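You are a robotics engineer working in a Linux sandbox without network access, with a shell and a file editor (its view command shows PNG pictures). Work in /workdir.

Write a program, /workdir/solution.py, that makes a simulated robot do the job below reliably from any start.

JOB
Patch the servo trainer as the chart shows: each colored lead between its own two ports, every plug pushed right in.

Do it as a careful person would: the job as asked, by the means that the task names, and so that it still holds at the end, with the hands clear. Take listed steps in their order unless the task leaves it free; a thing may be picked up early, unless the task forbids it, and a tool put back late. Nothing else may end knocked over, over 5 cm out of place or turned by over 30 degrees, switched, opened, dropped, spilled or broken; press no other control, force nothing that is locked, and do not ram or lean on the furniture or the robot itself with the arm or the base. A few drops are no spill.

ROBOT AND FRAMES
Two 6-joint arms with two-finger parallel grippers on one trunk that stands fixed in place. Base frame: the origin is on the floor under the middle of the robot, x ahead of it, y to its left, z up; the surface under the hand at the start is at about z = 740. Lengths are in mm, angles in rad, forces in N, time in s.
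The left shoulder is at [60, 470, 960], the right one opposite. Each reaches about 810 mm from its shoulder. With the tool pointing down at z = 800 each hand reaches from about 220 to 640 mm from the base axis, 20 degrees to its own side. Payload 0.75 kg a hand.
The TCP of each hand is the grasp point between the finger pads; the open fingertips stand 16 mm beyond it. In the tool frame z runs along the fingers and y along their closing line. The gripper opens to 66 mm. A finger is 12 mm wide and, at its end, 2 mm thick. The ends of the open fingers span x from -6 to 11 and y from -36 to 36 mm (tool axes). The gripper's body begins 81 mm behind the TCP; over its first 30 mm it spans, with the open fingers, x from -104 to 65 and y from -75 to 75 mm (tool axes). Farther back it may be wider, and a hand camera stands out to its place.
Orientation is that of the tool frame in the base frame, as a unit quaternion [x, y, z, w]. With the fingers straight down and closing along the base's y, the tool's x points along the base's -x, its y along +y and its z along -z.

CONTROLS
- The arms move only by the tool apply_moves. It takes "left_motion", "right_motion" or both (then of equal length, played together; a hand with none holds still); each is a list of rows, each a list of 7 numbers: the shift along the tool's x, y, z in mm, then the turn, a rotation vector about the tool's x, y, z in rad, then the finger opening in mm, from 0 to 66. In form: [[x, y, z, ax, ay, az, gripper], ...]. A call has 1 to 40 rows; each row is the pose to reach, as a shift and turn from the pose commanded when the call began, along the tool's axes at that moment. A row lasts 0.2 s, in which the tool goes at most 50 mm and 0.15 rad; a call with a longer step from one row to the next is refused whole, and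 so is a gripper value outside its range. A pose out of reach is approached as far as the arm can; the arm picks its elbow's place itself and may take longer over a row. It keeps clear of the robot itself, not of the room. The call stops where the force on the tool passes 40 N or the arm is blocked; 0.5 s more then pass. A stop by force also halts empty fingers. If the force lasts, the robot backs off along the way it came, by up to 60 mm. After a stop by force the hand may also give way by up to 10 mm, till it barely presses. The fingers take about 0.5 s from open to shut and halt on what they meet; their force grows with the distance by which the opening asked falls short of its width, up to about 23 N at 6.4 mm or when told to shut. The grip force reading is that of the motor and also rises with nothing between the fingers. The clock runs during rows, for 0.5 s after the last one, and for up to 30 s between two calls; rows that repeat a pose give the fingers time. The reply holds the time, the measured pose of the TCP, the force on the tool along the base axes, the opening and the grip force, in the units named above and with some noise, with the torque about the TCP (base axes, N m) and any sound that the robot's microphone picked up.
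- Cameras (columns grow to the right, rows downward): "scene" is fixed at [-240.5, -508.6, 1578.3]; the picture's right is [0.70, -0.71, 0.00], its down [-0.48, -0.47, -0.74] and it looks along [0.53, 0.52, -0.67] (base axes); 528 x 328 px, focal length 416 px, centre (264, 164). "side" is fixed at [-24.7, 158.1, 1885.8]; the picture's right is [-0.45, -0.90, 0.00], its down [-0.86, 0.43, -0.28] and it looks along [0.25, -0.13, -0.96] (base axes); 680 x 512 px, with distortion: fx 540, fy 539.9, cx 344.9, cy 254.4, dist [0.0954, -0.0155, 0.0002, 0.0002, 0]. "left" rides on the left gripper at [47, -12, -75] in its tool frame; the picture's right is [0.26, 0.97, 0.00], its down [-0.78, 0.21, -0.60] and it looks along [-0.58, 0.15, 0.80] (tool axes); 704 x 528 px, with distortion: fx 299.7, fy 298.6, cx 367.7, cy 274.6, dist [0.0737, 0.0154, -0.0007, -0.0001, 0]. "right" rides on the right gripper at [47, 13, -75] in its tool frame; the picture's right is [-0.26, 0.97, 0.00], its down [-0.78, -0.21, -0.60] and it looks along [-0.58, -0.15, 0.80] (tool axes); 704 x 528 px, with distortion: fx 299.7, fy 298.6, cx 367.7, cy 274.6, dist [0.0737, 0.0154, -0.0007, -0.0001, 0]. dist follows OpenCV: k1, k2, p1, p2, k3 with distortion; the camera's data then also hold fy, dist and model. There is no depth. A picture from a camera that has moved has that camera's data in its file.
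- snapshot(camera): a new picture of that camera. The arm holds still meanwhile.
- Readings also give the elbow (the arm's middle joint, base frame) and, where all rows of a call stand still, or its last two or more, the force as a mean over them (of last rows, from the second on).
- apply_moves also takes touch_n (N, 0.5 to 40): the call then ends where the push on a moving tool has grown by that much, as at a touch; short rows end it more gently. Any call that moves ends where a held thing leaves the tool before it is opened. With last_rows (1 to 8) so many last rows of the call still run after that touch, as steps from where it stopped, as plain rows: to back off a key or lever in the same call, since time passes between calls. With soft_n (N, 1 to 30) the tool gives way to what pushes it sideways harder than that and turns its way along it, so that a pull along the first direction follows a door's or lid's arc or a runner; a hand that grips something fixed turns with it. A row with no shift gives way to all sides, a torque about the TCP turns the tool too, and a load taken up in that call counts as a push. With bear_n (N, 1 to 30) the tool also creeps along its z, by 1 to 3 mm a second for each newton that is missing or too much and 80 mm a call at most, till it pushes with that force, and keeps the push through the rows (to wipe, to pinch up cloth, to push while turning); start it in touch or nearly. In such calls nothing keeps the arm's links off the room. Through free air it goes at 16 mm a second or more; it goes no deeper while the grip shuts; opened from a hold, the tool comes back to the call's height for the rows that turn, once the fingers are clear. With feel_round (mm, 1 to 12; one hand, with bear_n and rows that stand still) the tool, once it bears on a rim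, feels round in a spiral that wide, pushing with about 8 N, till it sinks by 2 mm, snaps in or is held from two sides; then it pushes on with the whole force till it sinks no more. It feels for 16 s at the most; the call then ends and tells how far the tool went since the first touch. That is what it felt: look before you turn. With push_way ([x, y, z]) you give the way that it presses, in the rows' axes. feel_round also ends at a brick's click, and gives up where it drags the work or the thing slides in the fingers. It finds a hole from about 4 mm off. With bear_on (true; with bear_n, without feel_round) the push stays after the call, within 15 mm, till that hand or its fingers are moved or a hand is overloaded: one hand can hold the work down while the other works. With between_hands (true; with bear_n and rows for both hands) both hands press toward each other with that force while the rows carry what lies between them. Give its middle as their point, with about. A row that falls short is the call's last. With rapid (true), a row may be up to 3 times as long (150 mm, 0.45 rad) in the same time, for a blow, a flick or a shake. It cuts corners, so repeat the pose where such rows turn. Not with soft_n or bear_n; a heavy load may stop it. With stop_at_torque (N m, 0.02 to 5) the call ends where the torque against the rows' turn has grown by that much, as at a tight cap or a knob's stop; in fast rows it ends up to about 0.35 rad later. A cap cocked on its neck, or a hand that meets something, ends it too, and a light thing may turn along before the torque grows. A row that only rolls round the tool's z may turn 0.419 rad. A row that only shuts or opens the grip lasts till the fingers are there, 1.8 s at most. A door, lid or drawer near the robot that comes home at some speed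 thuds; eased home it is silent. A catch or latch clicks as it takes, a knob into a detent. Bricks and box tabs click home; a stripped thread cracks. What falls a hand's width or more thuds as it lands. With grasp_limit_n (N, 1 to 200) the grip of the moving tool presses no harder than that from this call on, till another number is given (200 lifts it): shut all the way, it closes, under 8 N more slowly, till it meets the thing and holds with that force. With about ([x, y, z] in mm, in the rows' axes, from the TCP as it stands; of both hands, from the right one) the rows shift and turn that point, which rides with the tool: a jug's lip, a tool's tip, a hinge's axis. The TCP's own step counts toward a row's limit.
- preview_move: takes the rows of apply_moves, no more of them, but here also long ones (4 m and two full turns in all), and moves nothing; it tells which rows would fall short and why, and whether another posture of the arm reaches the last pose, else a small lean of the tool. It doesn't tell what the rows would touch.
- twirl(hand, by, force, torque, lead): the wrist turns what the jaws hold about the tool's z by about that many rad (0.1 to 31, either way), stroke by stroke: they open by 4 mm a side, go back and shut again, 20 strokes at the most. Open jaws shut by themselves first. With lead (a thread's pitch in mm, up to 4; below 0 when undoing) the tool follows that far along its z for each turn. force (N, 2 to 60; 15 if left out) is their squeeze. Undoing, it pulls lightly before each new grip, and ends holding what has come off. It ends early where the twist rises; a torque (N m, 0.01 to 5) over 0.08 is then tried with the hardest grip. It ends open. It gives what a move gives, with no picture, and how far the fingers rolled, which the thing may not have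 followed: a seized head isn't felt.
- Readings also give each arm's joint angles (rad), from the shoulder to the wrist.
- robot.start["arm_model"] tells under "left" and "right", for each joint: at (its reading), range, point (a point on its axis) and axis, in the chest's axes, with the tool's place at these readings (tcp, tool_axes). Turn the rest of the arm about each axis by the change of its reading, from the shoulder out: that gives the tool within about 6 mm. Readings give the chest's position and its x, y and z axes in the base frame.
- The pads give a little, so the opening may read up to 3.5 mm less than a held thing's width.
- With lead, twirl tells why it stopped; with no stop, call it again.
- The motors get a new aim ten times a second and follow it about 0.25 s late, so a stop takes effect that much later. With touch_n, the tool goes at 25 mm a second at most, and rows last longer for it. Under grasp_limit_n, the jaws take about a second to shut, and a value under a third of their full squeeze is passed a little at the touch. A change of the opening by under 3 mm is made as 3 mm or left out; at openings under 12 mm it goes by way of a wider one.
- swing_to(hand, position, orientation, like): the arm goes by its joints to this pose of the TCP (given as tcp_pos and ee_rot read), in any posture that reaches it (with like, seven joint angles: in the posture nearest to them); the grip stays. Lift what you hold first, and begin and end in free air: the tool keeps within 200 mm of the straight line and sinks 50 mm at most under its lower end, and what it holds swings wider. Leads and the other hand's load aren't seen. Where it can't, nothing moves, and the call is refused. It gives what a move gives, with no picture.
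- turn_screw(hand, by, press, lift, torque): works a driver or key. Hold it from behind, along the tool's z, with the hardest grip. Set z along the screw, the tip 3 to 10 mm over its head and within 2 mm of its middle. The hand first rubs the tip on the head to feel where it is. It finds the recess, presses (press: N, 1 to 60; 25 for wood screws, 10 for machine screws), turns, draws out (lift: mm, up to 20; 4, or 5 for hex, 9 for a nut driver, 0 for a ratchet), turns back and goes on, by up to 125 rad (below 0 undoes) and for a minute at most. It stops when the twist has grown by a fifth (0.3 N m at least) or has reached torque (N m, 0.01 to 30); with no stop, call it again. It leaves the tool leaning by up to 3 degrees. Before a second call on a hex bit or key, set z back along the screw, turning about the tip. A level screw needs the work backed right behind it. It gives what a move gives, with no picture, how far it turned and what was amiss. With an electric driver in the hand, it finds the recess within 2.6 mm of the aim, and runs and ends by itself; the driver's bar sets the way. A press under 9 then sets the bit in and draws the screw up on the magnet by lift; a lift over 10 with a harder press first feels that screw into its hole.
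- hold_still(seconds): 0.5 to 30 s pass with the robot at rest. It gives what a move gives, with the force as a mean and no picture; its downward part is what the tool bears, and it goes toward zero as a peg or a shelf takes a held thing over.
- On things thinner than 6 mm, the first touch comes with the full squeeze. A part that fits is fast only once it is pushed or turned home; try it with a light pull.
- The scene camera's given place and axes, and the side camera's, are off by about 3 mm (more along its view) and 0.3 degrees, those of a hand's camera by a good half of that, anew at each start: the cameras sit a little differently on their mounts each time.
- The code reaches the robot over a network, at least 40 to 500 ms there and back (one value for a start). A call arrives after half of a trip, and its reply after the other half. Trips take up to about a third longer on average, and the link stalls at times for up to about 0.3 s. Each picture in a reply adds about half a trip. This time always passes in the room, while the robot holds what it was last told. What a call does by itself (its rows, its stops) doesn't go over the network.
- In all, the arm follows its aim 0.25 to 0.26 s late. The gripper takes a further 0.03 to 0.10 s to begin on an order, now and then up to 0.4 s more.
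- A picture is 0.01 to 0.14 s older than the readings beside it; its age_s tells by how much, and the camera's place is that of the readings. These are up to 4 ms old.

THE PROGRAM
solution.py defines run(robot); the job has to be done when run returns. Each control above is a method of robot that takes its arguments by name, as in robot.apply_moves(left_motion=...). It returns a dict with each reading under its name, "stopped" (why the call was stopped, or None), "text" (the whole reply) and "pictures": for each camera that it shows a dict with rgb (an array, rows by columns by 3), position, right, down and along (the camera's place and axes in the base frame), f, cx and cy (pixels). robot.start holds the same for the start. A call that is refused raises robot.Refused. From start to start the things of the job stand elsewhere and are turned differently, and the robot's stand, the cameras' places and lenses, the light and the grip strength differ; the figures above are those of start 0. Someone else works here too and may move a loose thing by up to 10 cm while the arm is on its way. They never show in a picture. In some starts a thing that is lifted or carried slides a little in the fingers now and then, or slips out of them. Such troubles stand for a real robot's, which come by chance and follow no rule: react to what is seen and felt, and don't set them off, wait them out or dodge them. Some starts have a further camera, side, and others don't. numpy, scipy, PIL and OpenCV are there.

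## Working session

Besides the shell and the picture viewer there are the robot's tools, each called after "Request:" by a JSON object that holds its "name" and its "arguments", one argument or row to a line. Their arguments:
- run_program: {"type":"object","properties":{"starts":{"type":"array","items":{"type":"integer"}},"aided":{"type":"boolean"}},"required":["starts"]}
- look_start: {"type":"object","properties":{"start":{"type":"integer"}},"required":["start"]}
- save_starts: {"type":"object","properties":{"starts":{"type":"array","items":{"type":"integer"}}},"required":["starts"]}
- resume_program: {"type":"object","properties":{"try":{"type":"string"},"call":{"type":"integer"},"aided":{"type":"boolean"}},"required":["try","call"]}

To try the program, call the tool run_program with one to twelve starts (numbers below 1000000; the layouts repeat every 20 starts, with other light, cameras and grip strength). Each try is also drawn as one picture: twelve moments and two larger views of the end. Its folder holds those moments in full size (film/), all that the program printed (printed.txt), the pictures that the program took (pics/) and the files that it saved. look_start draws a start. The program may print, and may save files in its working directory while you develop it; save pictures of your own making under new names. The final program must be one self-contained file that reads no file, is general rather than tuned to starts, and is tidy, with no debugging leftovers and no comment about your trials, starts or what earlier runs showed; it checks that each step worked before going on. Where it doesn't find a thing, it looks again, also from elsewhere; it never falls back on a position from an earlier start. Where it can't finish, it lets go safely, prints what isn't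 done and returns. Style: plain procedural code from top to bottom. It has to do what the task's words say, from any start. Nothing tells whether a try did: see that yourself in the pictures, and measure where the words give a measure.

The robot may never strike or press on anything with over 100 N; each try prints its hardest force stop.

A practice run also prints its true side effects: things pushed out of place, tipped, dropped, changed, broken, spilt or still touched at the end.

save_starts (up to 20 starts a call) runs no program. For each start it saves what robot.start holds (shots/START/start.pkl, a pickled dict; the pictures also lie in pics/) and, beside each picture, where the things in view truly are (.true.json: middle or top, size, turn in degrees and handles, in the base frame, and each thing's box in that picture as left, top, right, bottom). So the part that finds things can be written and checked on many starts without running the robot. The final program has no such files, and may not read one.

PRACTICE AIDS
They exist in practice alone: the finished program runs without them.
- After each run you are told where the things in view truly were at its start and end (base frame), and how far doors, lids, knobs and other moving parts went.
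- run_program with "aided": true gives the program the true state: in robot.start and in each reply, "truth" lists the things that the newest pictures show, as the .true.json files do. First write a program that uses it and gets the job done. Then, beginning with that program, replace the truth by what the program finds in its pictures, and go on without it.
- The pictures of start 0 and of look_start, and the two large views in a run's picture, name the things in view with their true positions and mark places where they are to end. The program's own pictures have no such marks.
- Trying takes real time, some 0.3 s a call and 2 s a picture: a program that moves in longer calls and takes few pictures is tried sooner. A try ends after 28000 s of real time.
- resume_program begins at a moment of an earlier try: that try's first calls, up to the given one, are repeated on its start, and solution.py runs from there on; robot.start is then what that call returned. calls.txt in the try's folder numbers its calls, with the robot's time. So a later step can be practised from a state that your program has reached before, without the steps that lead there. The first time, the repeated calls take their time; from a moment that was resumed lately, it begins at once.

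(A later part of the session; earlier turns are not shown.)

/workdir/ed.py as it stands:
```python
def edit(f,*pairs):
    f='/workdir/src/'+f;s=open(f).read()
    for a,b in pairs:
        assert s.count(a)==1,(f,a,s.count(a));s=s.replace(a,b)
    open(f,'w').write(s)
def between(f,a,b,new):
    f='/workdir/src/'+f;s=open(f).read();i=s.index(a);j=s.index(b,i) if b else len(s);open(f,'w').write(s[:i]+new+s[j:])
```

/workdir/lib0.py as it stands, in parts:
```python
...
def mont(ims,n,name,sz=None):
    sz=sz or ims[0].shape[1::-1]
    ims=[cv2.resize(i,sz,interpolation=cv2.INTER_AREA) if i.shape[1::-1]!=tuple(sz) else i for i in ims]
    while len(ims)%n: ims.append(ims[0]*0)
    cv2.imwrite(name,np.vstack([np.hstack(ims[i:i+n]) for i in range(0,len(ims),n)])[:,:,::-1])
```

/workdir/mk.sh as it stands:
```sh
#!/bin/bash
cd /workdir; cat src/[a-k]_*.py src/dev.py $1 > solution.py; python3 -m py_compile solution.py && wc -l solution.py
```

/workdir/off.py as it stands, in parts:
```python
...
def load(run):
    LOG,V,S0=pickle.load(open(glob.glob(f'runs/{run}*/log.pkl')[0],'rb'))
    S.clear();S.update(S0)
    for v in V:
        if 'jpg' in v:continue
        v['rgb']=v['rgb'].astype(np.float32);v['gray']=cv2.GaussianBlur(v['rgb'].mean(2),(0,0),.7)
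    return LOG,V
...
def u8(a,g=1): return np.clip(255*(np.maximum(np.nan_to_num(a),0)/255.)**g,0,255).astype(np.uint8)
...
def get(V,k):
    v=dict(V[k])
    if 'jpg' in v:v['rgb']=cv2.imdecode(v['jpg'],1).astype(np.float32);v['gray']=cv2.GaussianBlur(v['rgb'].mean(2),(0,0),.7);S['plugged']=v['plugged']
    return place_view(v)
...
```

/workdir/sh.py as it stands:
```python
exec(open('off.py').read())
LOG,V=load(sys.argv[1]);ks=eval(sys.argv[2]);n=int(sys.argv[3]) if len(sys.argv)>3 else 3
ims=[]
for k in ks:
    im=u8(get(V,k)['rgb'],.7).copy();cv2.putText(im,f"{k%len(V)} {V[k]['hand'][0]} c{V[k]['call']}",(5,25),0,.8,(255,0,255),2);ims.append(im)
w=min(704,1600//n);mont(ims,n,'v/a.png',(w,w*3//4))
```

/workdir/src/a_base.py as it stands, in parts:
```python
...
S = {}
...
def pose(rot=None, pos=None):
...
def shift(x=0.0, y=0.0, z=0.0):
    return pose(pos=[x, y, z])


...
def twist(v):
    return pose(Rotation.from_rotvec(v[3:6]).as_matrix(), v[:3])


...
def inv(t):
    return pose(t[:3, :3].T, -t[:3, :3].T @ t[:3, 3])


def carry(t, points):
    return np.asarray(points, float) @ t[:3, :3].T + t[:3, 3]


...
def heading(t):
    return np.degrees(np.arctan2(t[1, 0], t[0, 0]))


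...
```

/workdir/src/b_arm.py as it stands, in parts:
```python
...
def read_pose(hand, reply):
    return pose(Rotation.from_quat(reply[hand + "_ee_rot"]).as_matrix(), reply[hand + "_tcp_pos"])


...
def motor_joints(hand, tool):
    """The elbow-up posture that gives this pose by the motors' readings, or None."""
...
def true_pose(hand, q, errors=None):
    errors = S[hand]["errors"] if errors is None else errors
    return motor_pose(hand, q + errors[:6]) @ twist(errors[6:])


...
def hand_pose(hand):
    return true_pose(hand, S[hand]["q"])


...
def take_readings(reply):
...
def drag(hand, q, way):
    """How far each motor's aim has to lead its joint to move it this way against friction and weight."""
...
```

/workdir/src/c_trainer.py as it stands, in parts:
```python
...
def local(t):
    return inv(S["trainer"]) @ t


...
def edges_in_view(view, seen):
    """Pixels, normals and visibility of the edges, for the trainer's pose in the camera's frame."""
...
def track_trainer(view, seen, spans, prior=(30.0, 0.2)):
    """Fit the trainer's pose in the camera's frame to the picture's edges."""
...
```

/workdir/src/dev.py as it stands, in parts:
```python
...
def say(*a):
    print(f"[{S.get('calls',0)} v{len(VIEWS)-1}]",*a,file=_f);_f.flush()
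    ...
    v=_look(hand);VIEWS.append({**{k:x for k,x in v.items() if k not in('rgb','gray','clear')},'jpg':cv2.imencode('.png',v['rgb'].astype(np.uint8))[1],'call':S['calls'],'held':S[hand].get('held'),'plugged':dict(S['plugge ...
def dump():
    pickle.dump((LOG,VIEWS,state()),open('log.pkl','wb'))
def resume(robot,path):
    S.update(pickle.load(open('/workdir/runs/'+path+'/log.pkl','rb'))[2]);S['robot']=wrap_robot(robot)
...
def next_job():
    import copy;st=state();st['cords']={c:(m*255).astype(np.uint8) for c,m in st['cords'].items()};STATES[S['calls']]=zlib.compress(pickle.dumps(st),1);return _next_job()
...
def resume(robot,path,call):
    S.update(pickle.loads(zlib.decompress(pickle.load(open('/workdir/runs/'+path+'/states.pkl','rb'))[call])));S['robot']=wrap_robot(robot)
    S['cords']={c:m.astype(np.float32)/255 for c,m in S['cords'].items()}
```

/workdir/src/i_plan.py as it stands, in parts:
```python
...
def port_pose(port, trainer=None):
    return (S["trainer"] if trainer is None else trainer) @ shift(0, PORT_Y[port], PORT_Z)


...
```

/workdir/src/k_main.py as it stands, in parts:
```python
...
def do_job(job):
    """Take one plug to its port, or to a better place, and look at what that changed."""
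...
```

```bash
cd /workdir; cat > t38.py <<'E'
exec(open('off.py').read())
LOG,V=load(sys.argv[1])
a,b=int(sys.argv[2]),int(sys.argv[3]);port=int(sys.argv[4])
aim={}
# reconstruct the commanded pose
from scipy.spatial.transform import Rotation as R
prev=None
for i,(n,k,r) in enumerate(LOG[:b]):
    if n=='snapshot':
        if i>=a-1: print(i+1,'snap')
        continue
    hand=k.get('hand') or [x for x in k if x.endswith('_motion')][0][:-7]
    take_readings(r)
    if n=='swing_to': aim[hand]=pose(R.from_quat(k['orientation']).as_matrix(),k['position'])
    else: aim[hand]=aim[hand]@twist(np.array(k[hand+'_motion'][-1][:6]))
    if r['stopped']: aim[hand]=read_pose(hand,r)
    if i>=a-1:
        q=S[hand]['q'];qa=motor_joints(hand,aim[hand]);T=hand_pose(hand);fr=port_pose(port)
        lo,hi=drag(hand,q,-np.ones(6)),drag(hand,q,np.ones(6))
        dq=(q-prev)*1000 if prev is not None else 0*q
        f=lambda x,w=5:' '.join(f'{v:{w}.0f}' for v in x)
        f1=lambda x:' '.join(f'{v:6.1f}' for v in x)
        print(i+1,n[:2],len(k.get(hand+'_motion',[])),'tcp',f1((inv(fr)@T)[:3,3]),'|F',f(S[hand]['force'],3),'|dq',f(dq,4),'|lead',f((qa-q)*1000,4),'|band2',f([lo[1]*1000,hi[1]*1000,lo[2]*1000,hi[2]*1000],3))
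    prev=S[hand]['q']
print(q)
E
python3 t38.py 014_start23 118 182 2
```

```text
118 ap 16 tcp -112.8   -0.4   34.7 |F  -6   7   3 |dq  237  -26   45 -209 -528 -1167 |lead    2  -11   -2  -12  -12    3 |band2 -42  -3 -12   3
119 snap
120 ap 5 tcp  -87.7   -0.7   14.0 |F  -6   7   3 |dq  -48   84  -69   12  -34  -45 |lead   -5   -9  -12   11   -3  -17 |band2 -43  -3 -12   3
121 ap 3 tcp  -68.6   -0.2   11.3 |F  -7   8   2 |dq  -35   36  -59   30    5  -62 |lead   -2   -7  -11    2    6   -7 |band2 -43  -3 -12   3
122 snap
123 ap 2 tcp  -66.5    1.7    9.3 |F  -8   8   2 |dq   -8   10  -15   23   16  -33 |lead   -2   -5  -19    8   12   -9 |band2 -43  -3 -12   3
124 ap 2 tcp  -62.5    1.3   12.1 |F  -6   8   3 |dq   -6    2  -16   11   10  -18 |lead   -2   -2  -19    5   10   -6 |band2 -44  -3 -12   3
125 ap 2 tcp  -59.7    0.0   12.3 |F  -8   8   2 |dq   -3    7  -14    5    6   -9 |lead   -3   -4  -15    3    7   -5 |band2 -44  -3 -12   3
126 ap 2 tcp  -55.9    1.3   11.4 |F  -8   8   2 |dq   -8    6   -8    4   -2  -13 |lead   -2   -4  -17    3   10   -2 |band2 -44  -3 -12   3
127 ap 2 tcp  -53.3    0.5   11.4 |F -10   8   4 |dq   -3    7  -15    8    7   -8 |lead   -4   -4  -16   -0    7   -5 |band2 -44  -3 -12   3
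128 ap 2 tcp  -53.0    0.2   11.5 |F -15  10   5 |dq    1    4  -10    3   14   -5 |lead   -9   -4  -15   -8   -5   -8 |band2 -44  -3 -12   3
129 ap 2 tcp  -52.9    0.2   11.5 |F -16   9   5 |dq   -0    0   -0    0   -0   -3 |lead  -14   -5  -18  -11  -13   -6 |band2 -44  -3 -12   3
130 ap 5 tcp  -72.9    1.0   10.2 |F   9  -8  -5 |dq   31  -32   67  -26  -14   61 |lead    3  -49   10   -5  -10    4 |band2 -43  -3 -12   3
131 ap 2 tcp  -69.6    1.5   10.8 |F   4  -6  -6 |dq   -5   -0    2  -11  -13    4 |lead   -1  -48    7   -1   -9    2 |band2 -43  -3 -12   3
132 snap
133 ap 2 tcp  -65.7    1.0   13.4 |F  -8   7   2 |dq   -1   10  -30    4   35  -20 |lead   -2   -6  -13    7    4   -8 |band2 -44  -3 -12   3
134 ap 2 tcp  -62.7    0.1   14.7 |F  -8   9   2 |dq   -4    4  -14    6    7  -11 |lead   -4   -6  -13    7    3   -9 |band2 -44  -3 -12   3
135 ap 2 tcp  -59.8    0.5   14.1 |F  -7   8   2 |dq   -5    6   -9    3    1   -8 |lead   -4   -7  -13    7    5  -10 |band2 -44  -3 -12   3
136 ap 2 tcp  -56.6    0.3   15.3 |F  -8   8   1 |dq   -6    4  -14   10    8  -16 |lead   -4   -6  -11    2    2   -5 |band2 -44  -3 -12   3
137 ap 2 tcp  -53.5   -1.0   14.6 |F  -8   8   2 |dq   -2    9  -14   -0    2   -4 |lead   -6  -10   -9    6    2  -10 |band2 -44  -3 -12   3
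138 ap 2 tcp  -51.1   -0.3   13.4 |F  -9   7   1 |dq   -6    6   -8    9    1  -15 |lead   -5  -10  -12    0    4   -4 |band2 -44  -3 -12   3
139 ap 2 tcp  -50.7   -0.5   15.3 |F  -8   5  -9 |dq    0    1  -10    6   15   -9 |lead   -9  -47  -11  -11   -9   -2 |band2 -44  -3 -12   3
140 ap 2 tcp  -47.6   -1.0   17.5 |F  -8   6  -6 |dq   -3   -0   -7   -1    0    0 |lead   -9  -45  -10  -13  -15    4 |band2 -44  -3 -12   3
141 ap 2 tcp  -46.4   -1.1   18.0 |F -21  13   5 |dq   -2    3   -9    8    8   -2 |lead  -17   -7  -18  -11  -15  -12 |band2 -44  -3 -12   3
142 ap 2 tcp  -46.3   -1.3   18.0 |F -22  14   7 |dq   -1    1   -2    3    2   -3 |lead  -19   -5  -20  -21  -16  -12 |band2 -45  -3 -12   3
143 ap 2 tcp  -46.2   -1.4   18.0 |F -23  12   6 |dq   -0    0   -1    0    0   -0 |lead  -19   -5  -20  -21  -16  -12 |band2 -45  -3 -12   3
144 ap 6 tcp  -73.1    0.3   16.8 |F   8  -9  -5 |dq   41  -48   96  -35  -23   83 |lead    3  -47    5    0   -8   -3 |band2 -43  -3 -12   3
145 ap 2 tcp  -70.8    1.8   10.3 |F   2  -3   4 |dq   -6    9   13  -17  -35   -0 |lead   -0   -4   -1   -4   -1    3 |band2 -43  -3 -12   3
146 snap
147 ap 3 tcp  -63.5    0.8    4.3 |F   0  -0   4 |dq   28   17   41 -241  -61  241 |lead    3   -8    3   -8   -5    7 |band2 -43  -3 -12   3
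148 ap 2 tcp  -60.2   -2.5    9.2 |F  -2   1  -6 |dq   -3   -0  -23   27   14  -34 |lead   -0  -44   -4  -16   -4   18 |band2 -43  -3 -12   3
149 ap 2 tcp  -56.9    0.2    8.0 |F  -1   1   3 |dq   -7    3    3  -14   -8    9 |lead    2   -2    4  -11   -8   11 |band2 -43  -3 -12   3
150 ap 2 tcp  -55.8   -1.2    5.8 |F -13  11   3 |dq   -2    9  -12   12    1  -15 |lead   -2   -2  -14  -17   -7    8 |band2 -44  -3 -12   3
151 ap 2 tcp  -55.6   -2.0    5.2 |F -13  10   4 |dq    1    3   -2   -4   -1    9 |lead   -5   -3  -16  -12   -6    2 |band2 -44  -3 -12   3
152 ap 2 tcp  -55.5   -2.1    5.1 |F -13   8   3 |dq   -0    1   -1    0    0   -0 |lead  -10   -4  -17  -14   -6   -5 |band2 -44  -3 -12   3
153 ap 4 tcp  -72.5   -0.1    3.6 |F   7  -8  -6 |dq   27  -26   59  -32   -9   62 |lead    3  -43   -3    2   -2   -3 |band2 -43  -3 -12   3
154 ap 2 tcp  -69.6   -1.0    8.2 |F  -0   1  -6 |dq   -5   -6  -10   17    5  -23 |lead   -1  -45  -12   -7    5    2 |band2 -43  -3 -12   3
155 snap
156 ap 3 tcp  -62.2    2.0   10.3 |F   7  -9  -5 |dq  -15    0   -5  -10   -7  -14 |lead   -2  -48    7   -1   -7    0 |band2 -43  -3 -12   3
157 ap 2 tcp  -60.2    1.3   11.7 |F  -1   0  -5 |dq   -5   -1   -5   13   -5  -14 |lead   -1  -44  -12    0   -0    3 |band2 -43  -3 -12   3
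158 ap 2 tcp  -57.2    1.1   10.0 |F  -7   8   3 |dq   -4   12  -18   12   10  -13 |lead   -3  -11   -1   -8   -3    7 |band2 -43  -3 -12   3
159 ap 2 tcp  -55.8    2.5   10.1 |F   3  -6  -4 |dq   -4   -1    1    1   -3  -13 |lead   -5  -48    4  -10   -7    6 |band2 -43  -3 -12   3
160 ap 2 tcp  -54.3    0.7   12.0 |F  -2   1  -6 |dq   -1   -0   -7    4   -0   -2 |lead   -6  -46   -9  -12   -6    9 |band2 -43  -3 -12   3
161 ap 2 tcp  -54.0   -0.0   12.5 |F  -3  -2  -6 |dq    0   -0   -0   -1   -2    6 |lead   -9  -43  -13   -8   -3   -3 |band2 -43  -3 -12   3
162 ap 2 tcp  -53.2    0.4   11.4 |F  -8   4   3 |dq   -1    3   -0   -6   -2   -8 |lead  -13   -6  -16   -5    7   -2 |band2 -43  -3 -12   3
163 ap 2 tcp  -52.7   -0.0   11.2 |F  -7   6   3 |dq   -1    2   -4    6    0   -2 |lead   -9   -5  -13    2    8   -3 |band2 -43  -3 -12   3
164 ap 2 tcp  -52.3   -0.2   11.9 |F  -2  -2  -8 |dq    0   -1   -1   -2    1    1 |lead  -14  -46  -16   -6    7   -6 |band2 -43  -3 -12   3
165 ap 5 tcp  -71.7    1.3    9.8 |F   7  -7  -6 |dq   31  -28   64  -34   -7   70 |lead    3  -46    1   -1   -3   -1 |band2 -43  -3 -12   3
166 ap 2 tcp  -68.8    0.1    8.2 |F  -6   7   2 |dq   -4   11  -16   14    2   -9 |lead    0   -5  -15   -5    9    0 |band2 -43  -3 -12   3
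167 snap
168 ap 2 tcp  -63.3   -3.0    8.5 |F  -5   7   2 |dq    1   15  -24  -18   10    8 |lead   -4   -8  -11    1    1   -5 |band2 -43  -3 -12   3
169 ap 2 tcp  -60.5   -4.3   11.3 |F  -1   2  -6 |dq   -4   -1  -12   14    3  -18 |lead   -5  -46  -12    5    3   -9 |band2 -43  -3 -12   3
170 ap 2 tcp  -56.2   -5.4    9.9 |F  -7   8   2 |dq   -7   11  -17   11   -1  -19 |lead   -5  -12   -2   -3   -5    0 |band2 -44  -3 -12   3
171 ap 2 tcp  -56.0   -4.6    9.6 |F   3 -11  -5 |dq   -3   -2    4    3   -7  -20 |lead  -10  -49    2   -9    2    7 |band2 -43  -3 -12   3
172 ap 2 tcp  -55.9   -4.5   10.1 |F  -7   1  -7 |dq    0   -1   -1    1    3    4 |lead  -15  -49  -14  -12    6    8 |band2 -44  -3 -12   3
173 ap 4 tcp  -71.5   -3.6    8.0 |F   8  -9  -6 |dq   25  -21   52  -29   -9   58 |lead    2  -46    0    0   -0   -2 |band2 -43  -3 -12   3
174 ap 2 tcp  -67.3    0.0    9.6 |F  -1   1  -5 |dq   -9   -2   -2   -5    4    3 |lead   -0  -44  -11   -8    1    9 |band2 -43  -3 -12   3
175 snap
176 ap 3 tcp  -63.4   -2.1   15.3 |F  -1   0  -7 |dq   -3   -2  -22   20   17  -29 |lead   -6  -46   -9    7   -0  -12 |band2 -43  -3 -12   3
177 ap 2 tcp  -60.3   -1.5   17.4 |F  -1   1  -6 |dq   -7   -1   -7    9    1  -14 |lead   -7  -42   -9    3  -10  -10 |band2 -43  -3 -12   3
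178 ap 2 tcp  -57.8    0.4   12.4 |F  -4   6   4 |dq   -9   12   -6    9   -6  -15 |lead   -4   -8  -10   -5   -6   -2 |band2 -43  -3 -12   3
179 ap 2 tcp  -55.7   -1.2   15.1 |F  -4   3  -5 |dq   -1    0  -12   12    7  -20 |lead   -7  -47  -11   -6    1    1 |band2 -43  -3 -12   3
180 ap 2 tcp  -55.8   -1.7   15.5 |F  -7   2  -4 |dq    0   -1    0    2   -2    3 |lead  -10  -43  -18  -12   -4   -9 |band2 -43  -3 -12   3
181 ap 2 tcp  -55.5   -2.0   14.6 |F -13   5   4 |dq   -1    3   -4    3    1   -8 |lead  -14   -7  -16  -19   -5   -1 |band2 -43  -3 -12   3
182 ap 4 tcp  -70.8   -1.9   13.1 |F   7  -8  -6 |dq   27  -21   48  -31   -5   57 |lead    1  -48    5    2   -4   -1 |band2 -43  -3 -12   3
[ 0.9  0.6  1.7 -0.8  0.6  1.4]
```

```bash
cd /workdir; ls old runs; grep -l feel_round -r . --include=*.py --include=*.txt | head; for r in runs/00[4-9]* runs/010*; do echo $r; grep -c -E "feel_round|bear_n" $r/calls.txt; done; head -c 1500 runs/014_start23/calls.txt
```

```text
old:
src1
src_013
x1.py
x2.py
x3.py
x4.py
xlib.py

runs:
002_start0
003_start0
003_start7
004_start3
005_start3
006_start3
007_start3
008_start3
009_start3
010_start3
011_start5
012_start20
012_start24
012_start27
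012_start29
012_start32
012_start36
013_start23
014_start21
014_start23
014_start24
014_start32
./runs/010_start3/solution.py
./old/x3.py
./old/src1/x3.py
runs/004_start3
0
runs/005_start3
0
runs/006_start3
0
runs/007_start3
0
runs/008_start3
0
runs/009_start3
0
runs/010_start3
0
1 2.0 s swing_to
2 4.2 s swing_to
3 6.0 s swing_to
4 7.5 s apply_moves
5 9.1 s apply_moves
6 14.3 s apply_moves
7 14.5 s snapshot
8 18.1 s apply_moves
9 18.4 s snapshot
10 24.9 s apply_moves
11 25.2 s snapshot
12 30.1 s apply_moves
13 30.4 s snapshot
14 37.0 s apply_moves
15 37.2 s snapshot
16 42.1 s apply_moves
17 42.3 s snapshot
18 48.4 s apply_moves
19 49.4 s swing_to
20 51.0 s apply_moves
21 52.6 s apply_moves
22 57.8 s apply_moves
23 58.0 s snapshot
24 61.6 s apply_moves
25 61.8 s snapshot
26 68.6 s apply_moves
27 68.8 s snapshot
28 74.0 s apply_moves
29 74.2 s snapshot
30 81.1 s apply_moves
31 81.3 s snapshot
32 86.3 s apply_moves
33 86.5 s snapshot
34 92.1 s apply_moves
35 92.3 s snapshot
36 94.7 s apply_moves
37 95.0 s snapshot
38 100.8 s apply_moves
39 101.8 s swing_to
40 103.9 s apply_moves
41 104.1 s snapshot
42 106.7 s apply_moves
43 106.9 s snapshot
44 109.7 s apply_moves
45 110.0 s snapshot
46 112.3 s apply_moves
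47 112.5 s snapshot
48 116.0 s apply_moves
49 116.9 s swing_to
50 119.7 s apply_moves
51 119.9 s snapshot
52 122.7 s apply_moves
53 122.9 s snapshot
54 125.9 s apply_moves
55 126.1 s snapshot
56 128.6 s apply_moves
57 128.8 s snapshot
58 136.0 s apply_moves
59 136.2 s snapshot
60 138.4 s apply_moves
61 139.8 s apply_moves
62 141.0 s apply_moves
63 142.1 s apply_moves
64 143.8 s apply_moves
65 145.8 s apply_moves
66 147.1 s apply_moves
67 151.3 s apply_moves
68 151.6 s snapshot
69 153.5 s apply_moves
70 154.8 s apply_moves
71 155.0 s snapshot
72 156.4 s 
```

```bash
cd /workdir; cat old/x3.py; cut -c1-400 runs/010_start3/log.txt | head -60; cat runs/010_start3/printed.txt | head -30 | cut -c1-400
```

```text
STIFF=np.array([170,230,300,70,210,30.])*1000
def run(robot):
    try:
        resume(robot,'005_start3');h='left';S['held'][1,3]=0;S['trainer'][2,3]+=3
        port=S['trainer']@shift(0,PORT_Y[0],PORT_Z)
        def rep(d):
            P=inv(port)@hand_pose(h)@S['held'];r=LOG[-1][2]
            say(d,'tip',carry(P,[47,0,0]),'F',S[h]['force'],'open',S[h]['opening'],extra(r));return carry(P,[47,0,0])[0]
        def at(d,y=0,z=0,p=0):return joints_for(h,port@shift(d,y,z)@turn('y',p)@shift(-47,0,0)@inv(S['held']))
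        for y,z,p in ((2,0,0),(3.5,0,0),(-3,0,0),(0,2,0),(0,3,0),(0,4.5,0),(0,-1.5,0),(0,-3,0),(0,0,8)):
            follow(h,[at(-14,y,z,p)]);follow(h,[at(d,y,z,p) for d in (-11,-8,-5,-2)],rest=1);rep((y,z,p))
            follow(h,[at(d,y,z,p) for d in (0,2,4,6)],rest=2);rep('in');look(h)
            follow(h,[at(d,y,z,p) for d in (0,-5)])
        follow(h,[at(-14,3,3)]);follow(h,[at(d,3,3) for d in (-11,-8,-5,-2)],rest=1);rep('feel')
        way=(S[h]['aim'][:3,:3].T@port[:3,0]).tolist()
        take_readings(S['robot'].apply_moves(left_motion=[[0,0,0,0,0,0,0]]*5,bear_n=12,feel_round=6,push_way=way));rep('felt');look(h)
        for hh,pos,yaw in (('right',[0,-100,756],90),('right',[0,-350,756],-90)):
          for x,roll in ((250,0),(230,0),(215,0),(215,15),(198,15),(198,25),(198,35),(188,35)):
            T=tool_at([x,pos[1],pos[2]],yaw,0,0)@np.eye(4);T=tool_at([x,pos[1],pos[2]],yaw,20,roll*np.sign(yaw));q=joints_for(hh,T);A=motor_pose(hh,q)
            rows=[untwist(inv(S[hh]['aim'])@t).tolist()+[24] for t in (shift(60,0,150)@A,shift(0,0,60)@A,A)]
            r=S['robot'].preview_move(**{hh+'_motion':rows});say(pos,x,roll,T[:3,2],q,r['text'][:300].replace('\n',' '))
    finally: dump()
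[61 78s] (2, 0, 0) tip [-2.6  1.9 -1. ] F [-7.5  4.9  1. ] open 12.9 []
[62 80s] in tip [ 4.4  0.  -0.3] F [-5.8  2.2  3.6] open 12.9 []
[66 84s] (3.5, 0, 0) tip [-3.5  3.2 -0.6] F [-7.6  4.5  2.2] open 12.9 []
[67 85s] in tip [ 1.1  3.1 -2.4] F [-15.    5.7   5.8] open 12.9 []
[71 89s] (-3, 0, 0) tip [-3.6 -3.2 -0.3] F [-7.3  3.7  1.5] open 12.9 []
[72 91s] in tip [ 1.  -3.6 -3. ] F [-16.1   6.4   5.1] open 12.9 []
[76 94s] (0, 2, 0) tip [-3.1  0.1  0.9] F [-7.6  5.7  1.7] open 12.9 []
[77 96s] in tip [ 3.4  0.  -1. ] F [-9.   4.5  0.5] open 12.9 []
[81 100s] (0, 3, 0) tip [-2.8 -0.1  1.7] F [-8.   5.1  1.8] open 12.9 []
[82 101s] in tip [ 2.4 -0.2 -0.4] F [-9.6  4.8  2.4] open 12.9 []
[86 105s] (0, 4.5, 0) tip [-3.3  0.1  3.7] F [-8.7  3.6  2.4] open 12.9 []
[87 107s] in tip [ 1.9 -0.4  0.1] F [-11.2   4.6   1.3] open 12.9 []
[91 110s] (0, -1.5, 0) tip [-3.2  0.2 -2.6] F [-8.5  4.5  2.1] open 12.9 []
[92 112s] in tip [ 2.6  0.2 -3.5] F [-13.6   5.9   4.8] open 12.9 []
[96 116s] (0, -3, 0) tip [-3.5  0.1 -3.9] F [-6.9  4.7  2.3] open 12.9 []
[97 117s] in tip [ 1.9 -0.6 -4.9] F [-13.9   6.7   6. ] open 12.9 []
[101 121s] (0, 0, 8) tip [-2.5 -0.3 -0.7] F [-7.1  4.9  1.8] open 12.9 []
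[102 122s] in tip [ 3.2 -0.6 -3.6] F [-10.1   4.3   0.8] open 12.9 []
[106 126s] feel tip [-3.   3.7  2.2] F [-8.3  3.8  2.1] open 12.9 []
[107 144s] felt tip [ 9.  -2.4  2.3] F [-17.2   5.1   4.9] open 13.1 ['the left tool went since the first touch: [8.2, -6.3, 4.6]']
[109 144s] [0, -100, 756] 250 0 [ 0.   0.3 -0.9] [ 1.   0.5  2.1  0.7  0.3 -1.2] every row is in reach
[110 144s] STOP None ["right hand would fall short: row 3 (row 3: the arm would meet the robot's body; short by 20.0 mm and 0.0 rad; no clear posture reaches the last pose from here; it does with the tool turned by [-0.175, 0.175, 0.07] rad about the base axes)"]
[110 144s] [0, -100, 756] 230 0 [ 0.   0.3 -0.9] [ 1.   0.5  2.1  0.7  0.3 -1.1] right hand would fall short: row 3 (row 3: the arm would meet the robot's body; short by 20.0 mm and 0.0 rad; no clear posture reaches the last pose from here; it does with the tool turned by [-0.175, 0.175, 0.07] rad about the base axes)
[111 144s] STOP None ["right hand would fall short: row 2, 3 (row 2: the arm would meet the robot's body; short by 8.0 mm and 0.0 rad; no clear posture reaches the last pose from here; it does with the tool turned by [-0.367, 0.349, 0.122] rad about the base axes)"]
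[111 144s] [0, -100, 756] 215 0 [ 0.   0.3 -0.9] [ 1.1  0.5  2.2  0.7  0.3 -1.1] right hand would fall short: row 2, 3 (row 2: the arm would meet the robot's body; short by 8.0 mm and 0.0 rad; no clear posture reaches the last pose from here; it does with the tool turned by [-0.367, 0.349, 0.122] rad about the base axes)
[112 144s] STOP None ["right hand would fall short: row 3 (row 3: the arm would meet the robot's body; short by 46.0 mm and 0.0 rad; no clear posture reaches the last pose from here; it does with the tool turned by [-0.262, 0.0, 0.07] rad about the base axes)"]
[112 144s] [0, -100, 756] 215 15 [-0.2  0.3 -0.9] [ 0.9  0.5  2.1  0.9  0.5 -1.3] right hand would fall short: row 3 (row 3: the arm would meet the robot's body; short by 46.0 mm and 0.0 rad; no clear posture reaches the last pose from here; it does with the tool turned by [-0.262, 0.0, 0.07] rad about the base axes)
[113 144s] STOP None ["right hand would fall short: row 2, 3 (row 2: the arm would meet the robot's body; short by 18.0 mm and 0.0 rad; no clear posture reaches the last pose from here)"]
[113 144s] [0, -100, 756] 198 15 [-0.2  0.3 -0.9] [ 1.   0.5  2.1  0.9  0.5 -1.3] right hand would fall short: row 2, 3 (row 2: the arm would meet the robot's body; short by 18.0 mm and 0.0 rad; no clear posture reaches the last pose from here)
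[114 144s] STOP None ["right hand would fall short: row 2, 3 (row 2: the arm would meet the robot's body; short by 16.0 mm and 0.0 rad; no clear posture reaches the last pose from here)"]
[114 144s] [0, -100, 756] 198 25 [-0.4  0.3 -0.9] [ 0.9  0.6  2.   1.   0.7 -1.3] right hand would fall short: row 2, 3 (row 2: the arm would meet the robot's body; short by 16.0 mm and 0.0 rad; no clear posture reaches the last pose from here)
[115 144s] STOP None ["right hand would fall short: row 2, 3 (row 2: the arm would meet the robot's body; short by 15.0 mm and 0.0 rad; no clear posture reaches the last pose from here)"]
[115 144s] [0, -100, 756] 198 35 [-0.5  0.3 -0.8] [ 0.9  0.6  1.9  1.   0.9 -1.3] right hand would fall short: row 2, 3 (row 2: the arm would meet the robot's body; short by 15.0 mm and 0.0 rad; no clear posture reaches the last pose from here)
[116 144s] STOP None ["right hand would fall short: row 2, 3 (row 2: the arm would meet the robot's body; short by 23.0 mm and 0.0 rad; no clear posture reaches the last pose from here)"]
[116 144s] [0, -100, 756] 188 35 [-0.5  0.3 -0.8] [ 0.9  0.6  2.   1.   0.9 -1.4] right hand would fall short: row 2, 3 (row 2: the arm would meet the robot's body; short by 23.0 mm and 0.0 rad; no clear posture reaches the last pose from here)
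[117 144s] STOP None ["right hand would fall short: row 3 (row 3: the arm would meet the robot's body; short by 16.0 mm and 0.0 rad; no clear posture reaches the last pose from here; it does with the tool turned by [0.0, 0.244, -0.087] rad about the base axes)"]
[117 144s] [0, -350, 756] 250 0 [ 0.  -0.3 -0.9] [ 0.8  0.3  2.4 -0.3  0.6  2.7] right hand would fall short: row 3 (row 3: the arm would meet the robot's body; short by 16.0 mm and 0.0 rad; no clear posture reaches the last pose from here; it does with the tool turned by [0.0, 0.244, -0.087] rad about the base axes)
[118 144s] STOP None ["right hand would fall short: row 2, 3 (row 2: the arm would meet the robot's body; short by 8.0 mm and 0.0 rad; no clear posture reaches the last pose from here; it does with the tool turned by [0.0, 0.489, -0.175] rad about the base axes)"]
[118 144s] [0, -350, 756] 230 0 [ 0.  -0.3 -0.9] [ 0.8  0.3  2.5 -0.3  0.6  2.7] right hand would fall short: row 2, 3 (row 2: the arm would meet the robot's body; short by 8.0 mm and 0.0 rad; no clear posture reaches the last pose from here; it does with the tool turned by [0.0, 0.489, -0.175] rad about the base axes)
[119 144s] STOP None ["right hand would fall short: row 2, 3 (row 2: the arm would meet the robot's body; short by 23.0 mm and 0.0 rad; no clear posture reaches the last pose from here)"]
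[119 144s] [0, -350, 756] 215 0 [ 0.  -0.3 -0.9] [ 0.9  0.3  2.5 -0.3  0.6  2.7] right hand would fall short: row 2, 3 (row 2: the arm would meet the robot's body; short by 23.0 mm and 0.0 rad; no clear posture reaches the last pose from here)
[120 144s] STOP None ["right hand would fall short: row 2, 3 (row 2: the arm would meet the robot's body; short by 16.0 mm and 0.0 rad; no clear posture reaches the last pose from here)"]
[120 144s] [0, -350, 756] 215 15 [-0.2 -0.3 -0.9] [ 0.7  0.4  2.4 -0.1  0.8  2.3] right hand would fall short: row 2, 3 (row 2: the arm would meet the robot's body; short by 16.0 mm and 0.0 rad; no clear posture reaches the last pose from here)
[121 144s] STOP None ["right hand would fall short: row 2, 3 (row 2: the arm would meet the robot's body; short by 36.0 mm and 0.0 rad; no clear posture reaches the last pose from here)"]
[121 144s] [0, -350, 756] 198 15 [-0.2 -0.3 -0.9] [ 0.8  0.4  2.4 -0.   0.8  2.3] right hand would fall short: row 2, 3 (row 2: the arm would meet the robot's body; short by 36.0 mm and 0.0 rad; no clear posture reaches the last pose from here)
[122 144s] STOP None ["right hand would fall short: row 2, 3 (row 2: the arm would meet the robot's body; short by 27.0 mm and 0.0 rad; no clear posture reaches the last pose from here)"]
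[122 144s] [0, -350, 756] 198 25 [-0.4 -0.3 -0.9] [0.7 0.4 2.4 0.1 0.9 2.2] right hand would fall short: row 2, 3 (row 2: the arm would meet the robot's body; short by 27.0 mm and 0.0 rad; no clear posture reaches the last pose from here)
[123 144s] STOP None ["right hand would fall short: row 2, 3 (row 2: the arm would meet the robot's body; short by 19.0 mm and 0.0 rad; no clear posture reaches the last pose from here)"]
[123 144s] [0, -350, 756] 198 35 [-0.5 -0.3 -0.8] [0.6 0.5 2.3 0.1 1.  2. ] right hand would fall short: row 2, 3 (row 2: the arm would meet the robot's body; short by 19.0 mm and 0.0 rad; no clear posture reaches the last pose from here)
[124 144s] STOP None ["right hand would fall short: row 2, 3 (row 2: the arm would meet the robot's body; short by 19.0 mm and 0.0 rad; no clear posture reaches the last pose from here)"]
[124 144s] [0, -350, 756] 188 35 [-0.5 -0.3 -0.8] [0.6 0.5 2.3 0.1 1.  2. ] right hand would fall short: row 2, 3 (row 2: the arm would meet the robot's body; short by 19.0 mm and 0.0 rad; no clear posture reaches the last pose from here)
```

```bash
cd /workdir; cat > t39.py <<'E'
exec(open('off.py').read())
ims=[]
for run,k,port in eval(sys.argv[1]):
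    LOG,V=load(run);v=get(V,k)
    fit=track_trainer(v,inv(v['pose'])@S['trainer'],(6,4,3,2,2),(2.0,0.006))
    im=cv2.resize(u8(v['rgb'],.55),None,fx=2,fy=2,interpolation=cv2.INTER_CUBIC)
    for seen,c in ((inv(v['pose'])@S['trainer'],(0,255,255)),(fit['seen'],(255,0,0))):
        uv,n,vis=edges_in_view(v,seen)
        for p in uv[vis]: cv2.circle(im,(int(p[0]*2+.5),int(p[1]*2+.5)),2,c,-1)
    ims.append(im[100:700,300:1300])
    print(fit['hits'],fit['share'],(inv(port_pose(port))@port_pose(port,v['pose']@fit['seen']))[:3,3])
mont(ims,2,'v/a.png',(800,480))
E
python3 t39.py "[('014_start21',30,5),('014_start23',73,7),('014_start23',30,2),('014_start24',43,7)]"
```

```text
37 0.6851851851851852 [-5.5 -1.3  1.4]
37 0.6379310344827587 [-8.8  2.2  3.6]
23 0.5348837209302325 [-1.6  1.   0.3]
21 0.38181818181818183 [-1.3 -0.7  1.2]
```

View /workdir/v/a.png

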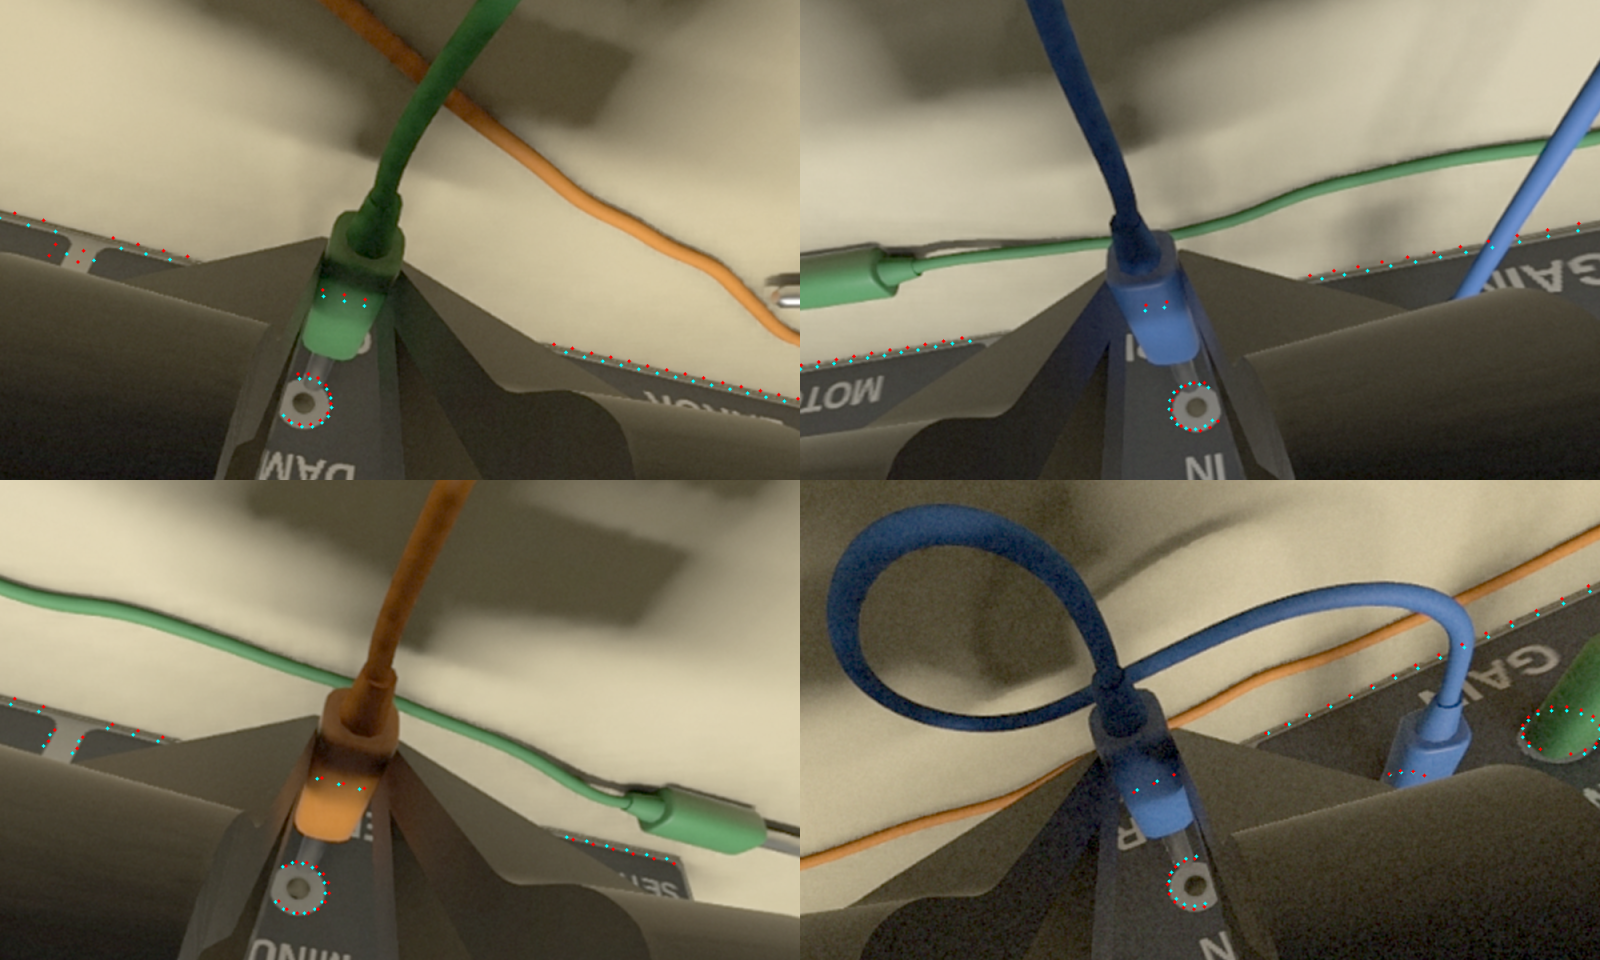

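```bash
cd /workdir; ls shots | head -30; ls shots/3/pics; python3 -c "
import json;d=json.load(open('shots/3/pics/000_side.true.json'))
print(json.dumps(d)[:3000])"; cat t15.py; cat runs/014_start23/printed.txt | tail -30 | cut -c1-300; ls runs/014_start23
```

```text
0
1
10
11
12
13
14
15
16
17
18
19
2
3
4
5
6
7
8
9
000_left.json
000_left.png
000_left.true.json
000_right.json
000_right.png
000_right.true.json
000_scene.json
000_scene.png
000_scene.true.json
000_side.json
000_side.png
000_side.true.json
{"time_s": 0.0, "things": [{"name": "red lead", "centre": [257.0, 199.0, 743.0], "corners": [[261.0, 317.0, 747.0], [252.0, 81.0, 747.0], [252.0, 81.0, 747.0], [261.0, 317.0, 747.0]], "top_z": 747.0, "box": [224, 332, 285, 398]}, {"name": "red plug", "centre": [262.0, 352.0, 747.0], "size": [14.0, 14.0, 74.0], "yaw": 169.0, "tilt": 90, "foot_top_z": [740.0, 754.0]}, {"name": "red plug", "centre": [251.0, 46.0, 747.0], "size": [14.0, 14.0, 74.0], "yaw": 7.0, "tilt": 90, "foot_top_z": [740.0, 754.0], "box": [284, 308, 310, 334]}, {"name": "yellow lead", "centre": [311.0, -271.0, 743.0], "corners": [[313.0, -153.0, 747.0], [310.0, -389.0, 747.0], [310.0, -389.0, 747.0], [313.0, -153.0, 747.0]], "top_z": 747.0, "box": [337, 164, 407, 236]}, {"name": "yellow plug", "centre": [314.0, -118.0, 747.0], "size": [14.0, 14.0, 74.0], "yaw": 169.0, "tilt": 90, "foot_top_z": [740.0, 754.0], "box": [314, 235, 338, 260]}, {"name": "yellow plug", "centre": [309.0, -424.0, 747.0], "size": [14.0, 14.0, 74.0], "yaw": 169.0, "tilt": 90, "foot_top_z": [740.0, 754.0], "box": [405, 146, 426, 166]}, {"name": "blue lead", "centre": [249.0, -258.0, 743.0], "corners": [[250.0, -376.0, 747.0], [250.0, -376.0, 747.0], [255.0, -140.0, 747.0], [255.0, -140.0, 747.0]], "top_z": 747.0, "box": [352, 185,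 422, 258]}, {"name": "blue plug", "centre": [256.0, -105.0, 747.0], "size": [14.0, 14.0, 74.0], "yaw": 170.0, "tilt": 90, "foot_top_z": [740.0, 754.0], "box": [330, 256, 354, 281]}, {"name": "blue plug", "centre": [249.0, -411.0, 747.0], "size": [14.0, 14.0, 74.0], "yaw": 7.0, "tilt": 90, "foot_top_z": [740.0, 754.0], "box": [421, 163, 443, 187]}, {"name": "black lead", "centre": [340.0, 252.0, 743.0], "corners": [[329.0, 134.0, 747.0], [329.0, 134.0, 747.0], [341.0, 370.0, 747.0], [341.0, 370.0, 747.0]], "top_z": 747.0, "box": [160, 364, 198, 406]}, {"name": "black plug", "centre": [343.0, 404.0, 747.0], "size": [14.0, 14.0, 74.0], "yaw": 5.0, "tilt": 90, "foot_top_z": [740.0, 754.0], "box": [132, 405, 161, 433]}, {"name": "black plug", "centre": [327.0, 99.0, 747.0], "size": [14.0, 14.0, 74.0], "yaw": 169.0, "tilt": 90, "foot_top_z": [740.0, 754.0], "box": [260, 303, 268, 312]}, {"name": "green lead", "centre": [477.0, 15.0, 743.0], "corners": [[467.0, -212.0, 747.0], [467.0, -212.0, 747.0], [490.0, 243.0, 747.0], [490.0, 243.0, 747.0]], "top_z": 747.0, "box": [154, 176, 305, 314]}, {"name": "green plug", "centre": [492.0, 278.0, 747.0], "size": [14.0, 14.0, 74.0], "yaw": 167.0, "tilt": 90, "foot_top_z": [740.0, 754.0], "box": [127, 313, 155, 339]}, {"name": "green plug", "centre": [465.0, -247.0, 747.0], "size": [14.0, 14.0, 74.0], "yaw": 168.0, "tilt": 90, "foot_top_z": [740.0, 754.0], "box": [305, 166, 315, 176]}, {"name": "orange lead", "centre": [413.0, -38.0, 743.0], "corners": [[397.0, 289.0, 747.0], [427.0, -366.0, 747.0], [427.0, -366.0, 747.0], [397.0, 289.0, 747.0]], "top_z": 747.0, "box": [168, 200, 306, 359]}]}
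import json,pickle,numpy as np,glob
T=pickle.load(open('trainers.pkl','rb'));L={}
for n in range(20):
    t=T[n][1][:3,3];fx=470 if t[0]<495 else 520;fy=round((t[1]-10)/50)*50+10
    th={}
    for f in glob.glob(f'shots/{n}/pics/*.true.json'):
        for x in json.load(open(f))['things']: th[(x['name'],tuple(x['centre']))]=x
    o=f'{n:2d} {fx} {fy:4d} ';L[n]={'face':(fx,fy)}
    for c in ('red','black','blue','yellow','green'):
        P=sorted([x['centre'] for k,x in th.items() if k[0]==c+' plug'],key=lambda p:-p[1]);L[n][c]=P
        o+=c[:3]+' '+' '.join(f'({p[0]-fx:.0f},{p[1]-fy:.0f})' for p in P)+' '
    for k,x in th.items():
        if k[0]=='orange lead':
            C=np.array(x['corners']);C=C[np.argsort(-C[:,1])][[0,-1]];L[n]['orange']=C;o+='ora '+' '.join(f'({p[0]-fx:.0f},{p[1]-fy:.0f})' for p in C)
    print(o)
pickle.dump(L,open('layouts.pkl','wb'))
All twelve plugs are right in.
calls.txt
film
film.png
log.pkl
log.txt
pics
printed.txt
solution.py
states.pkl
```

```bash
cd /workdir; python3 sh.py 014_start24 '[109,110,133,146,147,263,326,327,340]' 3
```

```text
(no output)
```

View /workdir/v/a.png

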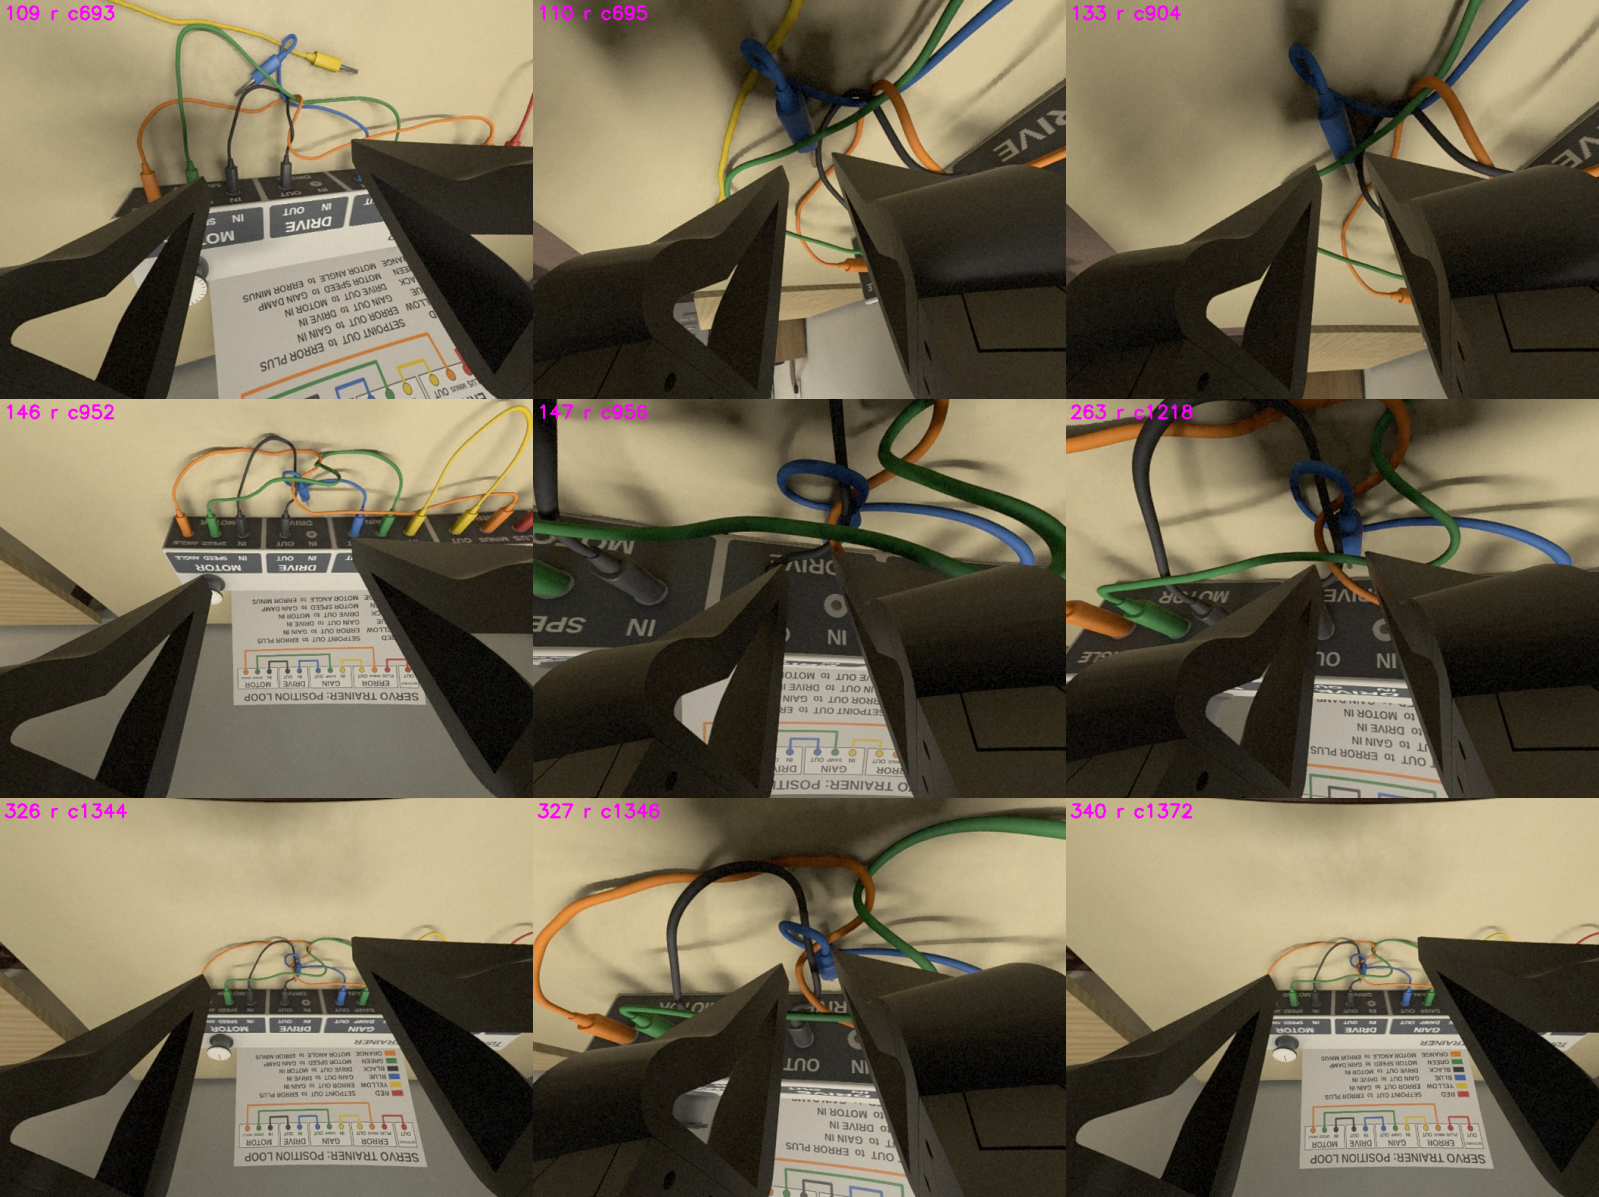

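```bash
cd /workdir; python3 - <<'E'
from ed import edit
edit('dev.py',("""def dump():""","""_check_grip=check_grip
def true_plug(color,near):
    t=[x for x in LOG[-1][2].get('truth',[]) if x['name']==color+' plug']
    return min(t,key=lambda x:np.linalg.norm(np.array(x['centre'])-near)) if t else None
def check_grip(view,color,*a):
    ok=_check_grip(view,color,*a);hand=view['hand'];P=true_pose(hand,view['q'])@S[hand]['held'];c=carry(P,[10,0,0])
    t=true_plug(color,c)
    if t:
        tr=S['trainer'][:3,3];F=shift(470 if tr[0]<495 else 520,round((tr[1]-10)/50)*50+10,740);L=local(P)
        say('   TRUTH centre est-true',carry(L,[10,0,0])-carry(inv(F),t['centre']),'true',carry(inv(F),t['centre']),'tilt',t.get('tilt'),'yaw',t.get('yaw'),t.get('foot_top_z'),'est pitch',round(np.degrees(np.arcsin(L[2,0])),1),'head',round(heading(L),1))
    return ok
def dump():"""))
E
cat > x.py <<'E'
def run(robot):
    try:
        resume(robot,'014_start23',108);S['calls']=108
        job=next_job();do_job(job)
    finally: dump()
E
./mk.sh x.py; python3 -c "
import pickle;print(sorted(pickle.load(open('runs/014_start23/states.pkl','rb'))));print(sorted(pickle.load(open('runs/014_start32/states.pkl','rb'))))"
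```

```text
1709 solution.py
[57, 108, 191, 275, 344, 394, 462, 524, 561, 615, 666, 722, 774, 829, 843, 896, 916, 957, 1008, 1068, 1088, 1132, 1186, 1223, 1243, 1292, 1305]
[57, 107, 177, 275, 318, 338, 410, 432, 519, 583, 700, 750, 805, 859, 908, 998, 1071, 1077, 1086, 1095, 1104, 1195, 1266, 1275, 1283, 1287, 1291, 1295, 1299, 1305, 1309, 1317, 1321, 1334, 1343, 1352, 1356, 1381, 1430, 1443]
```

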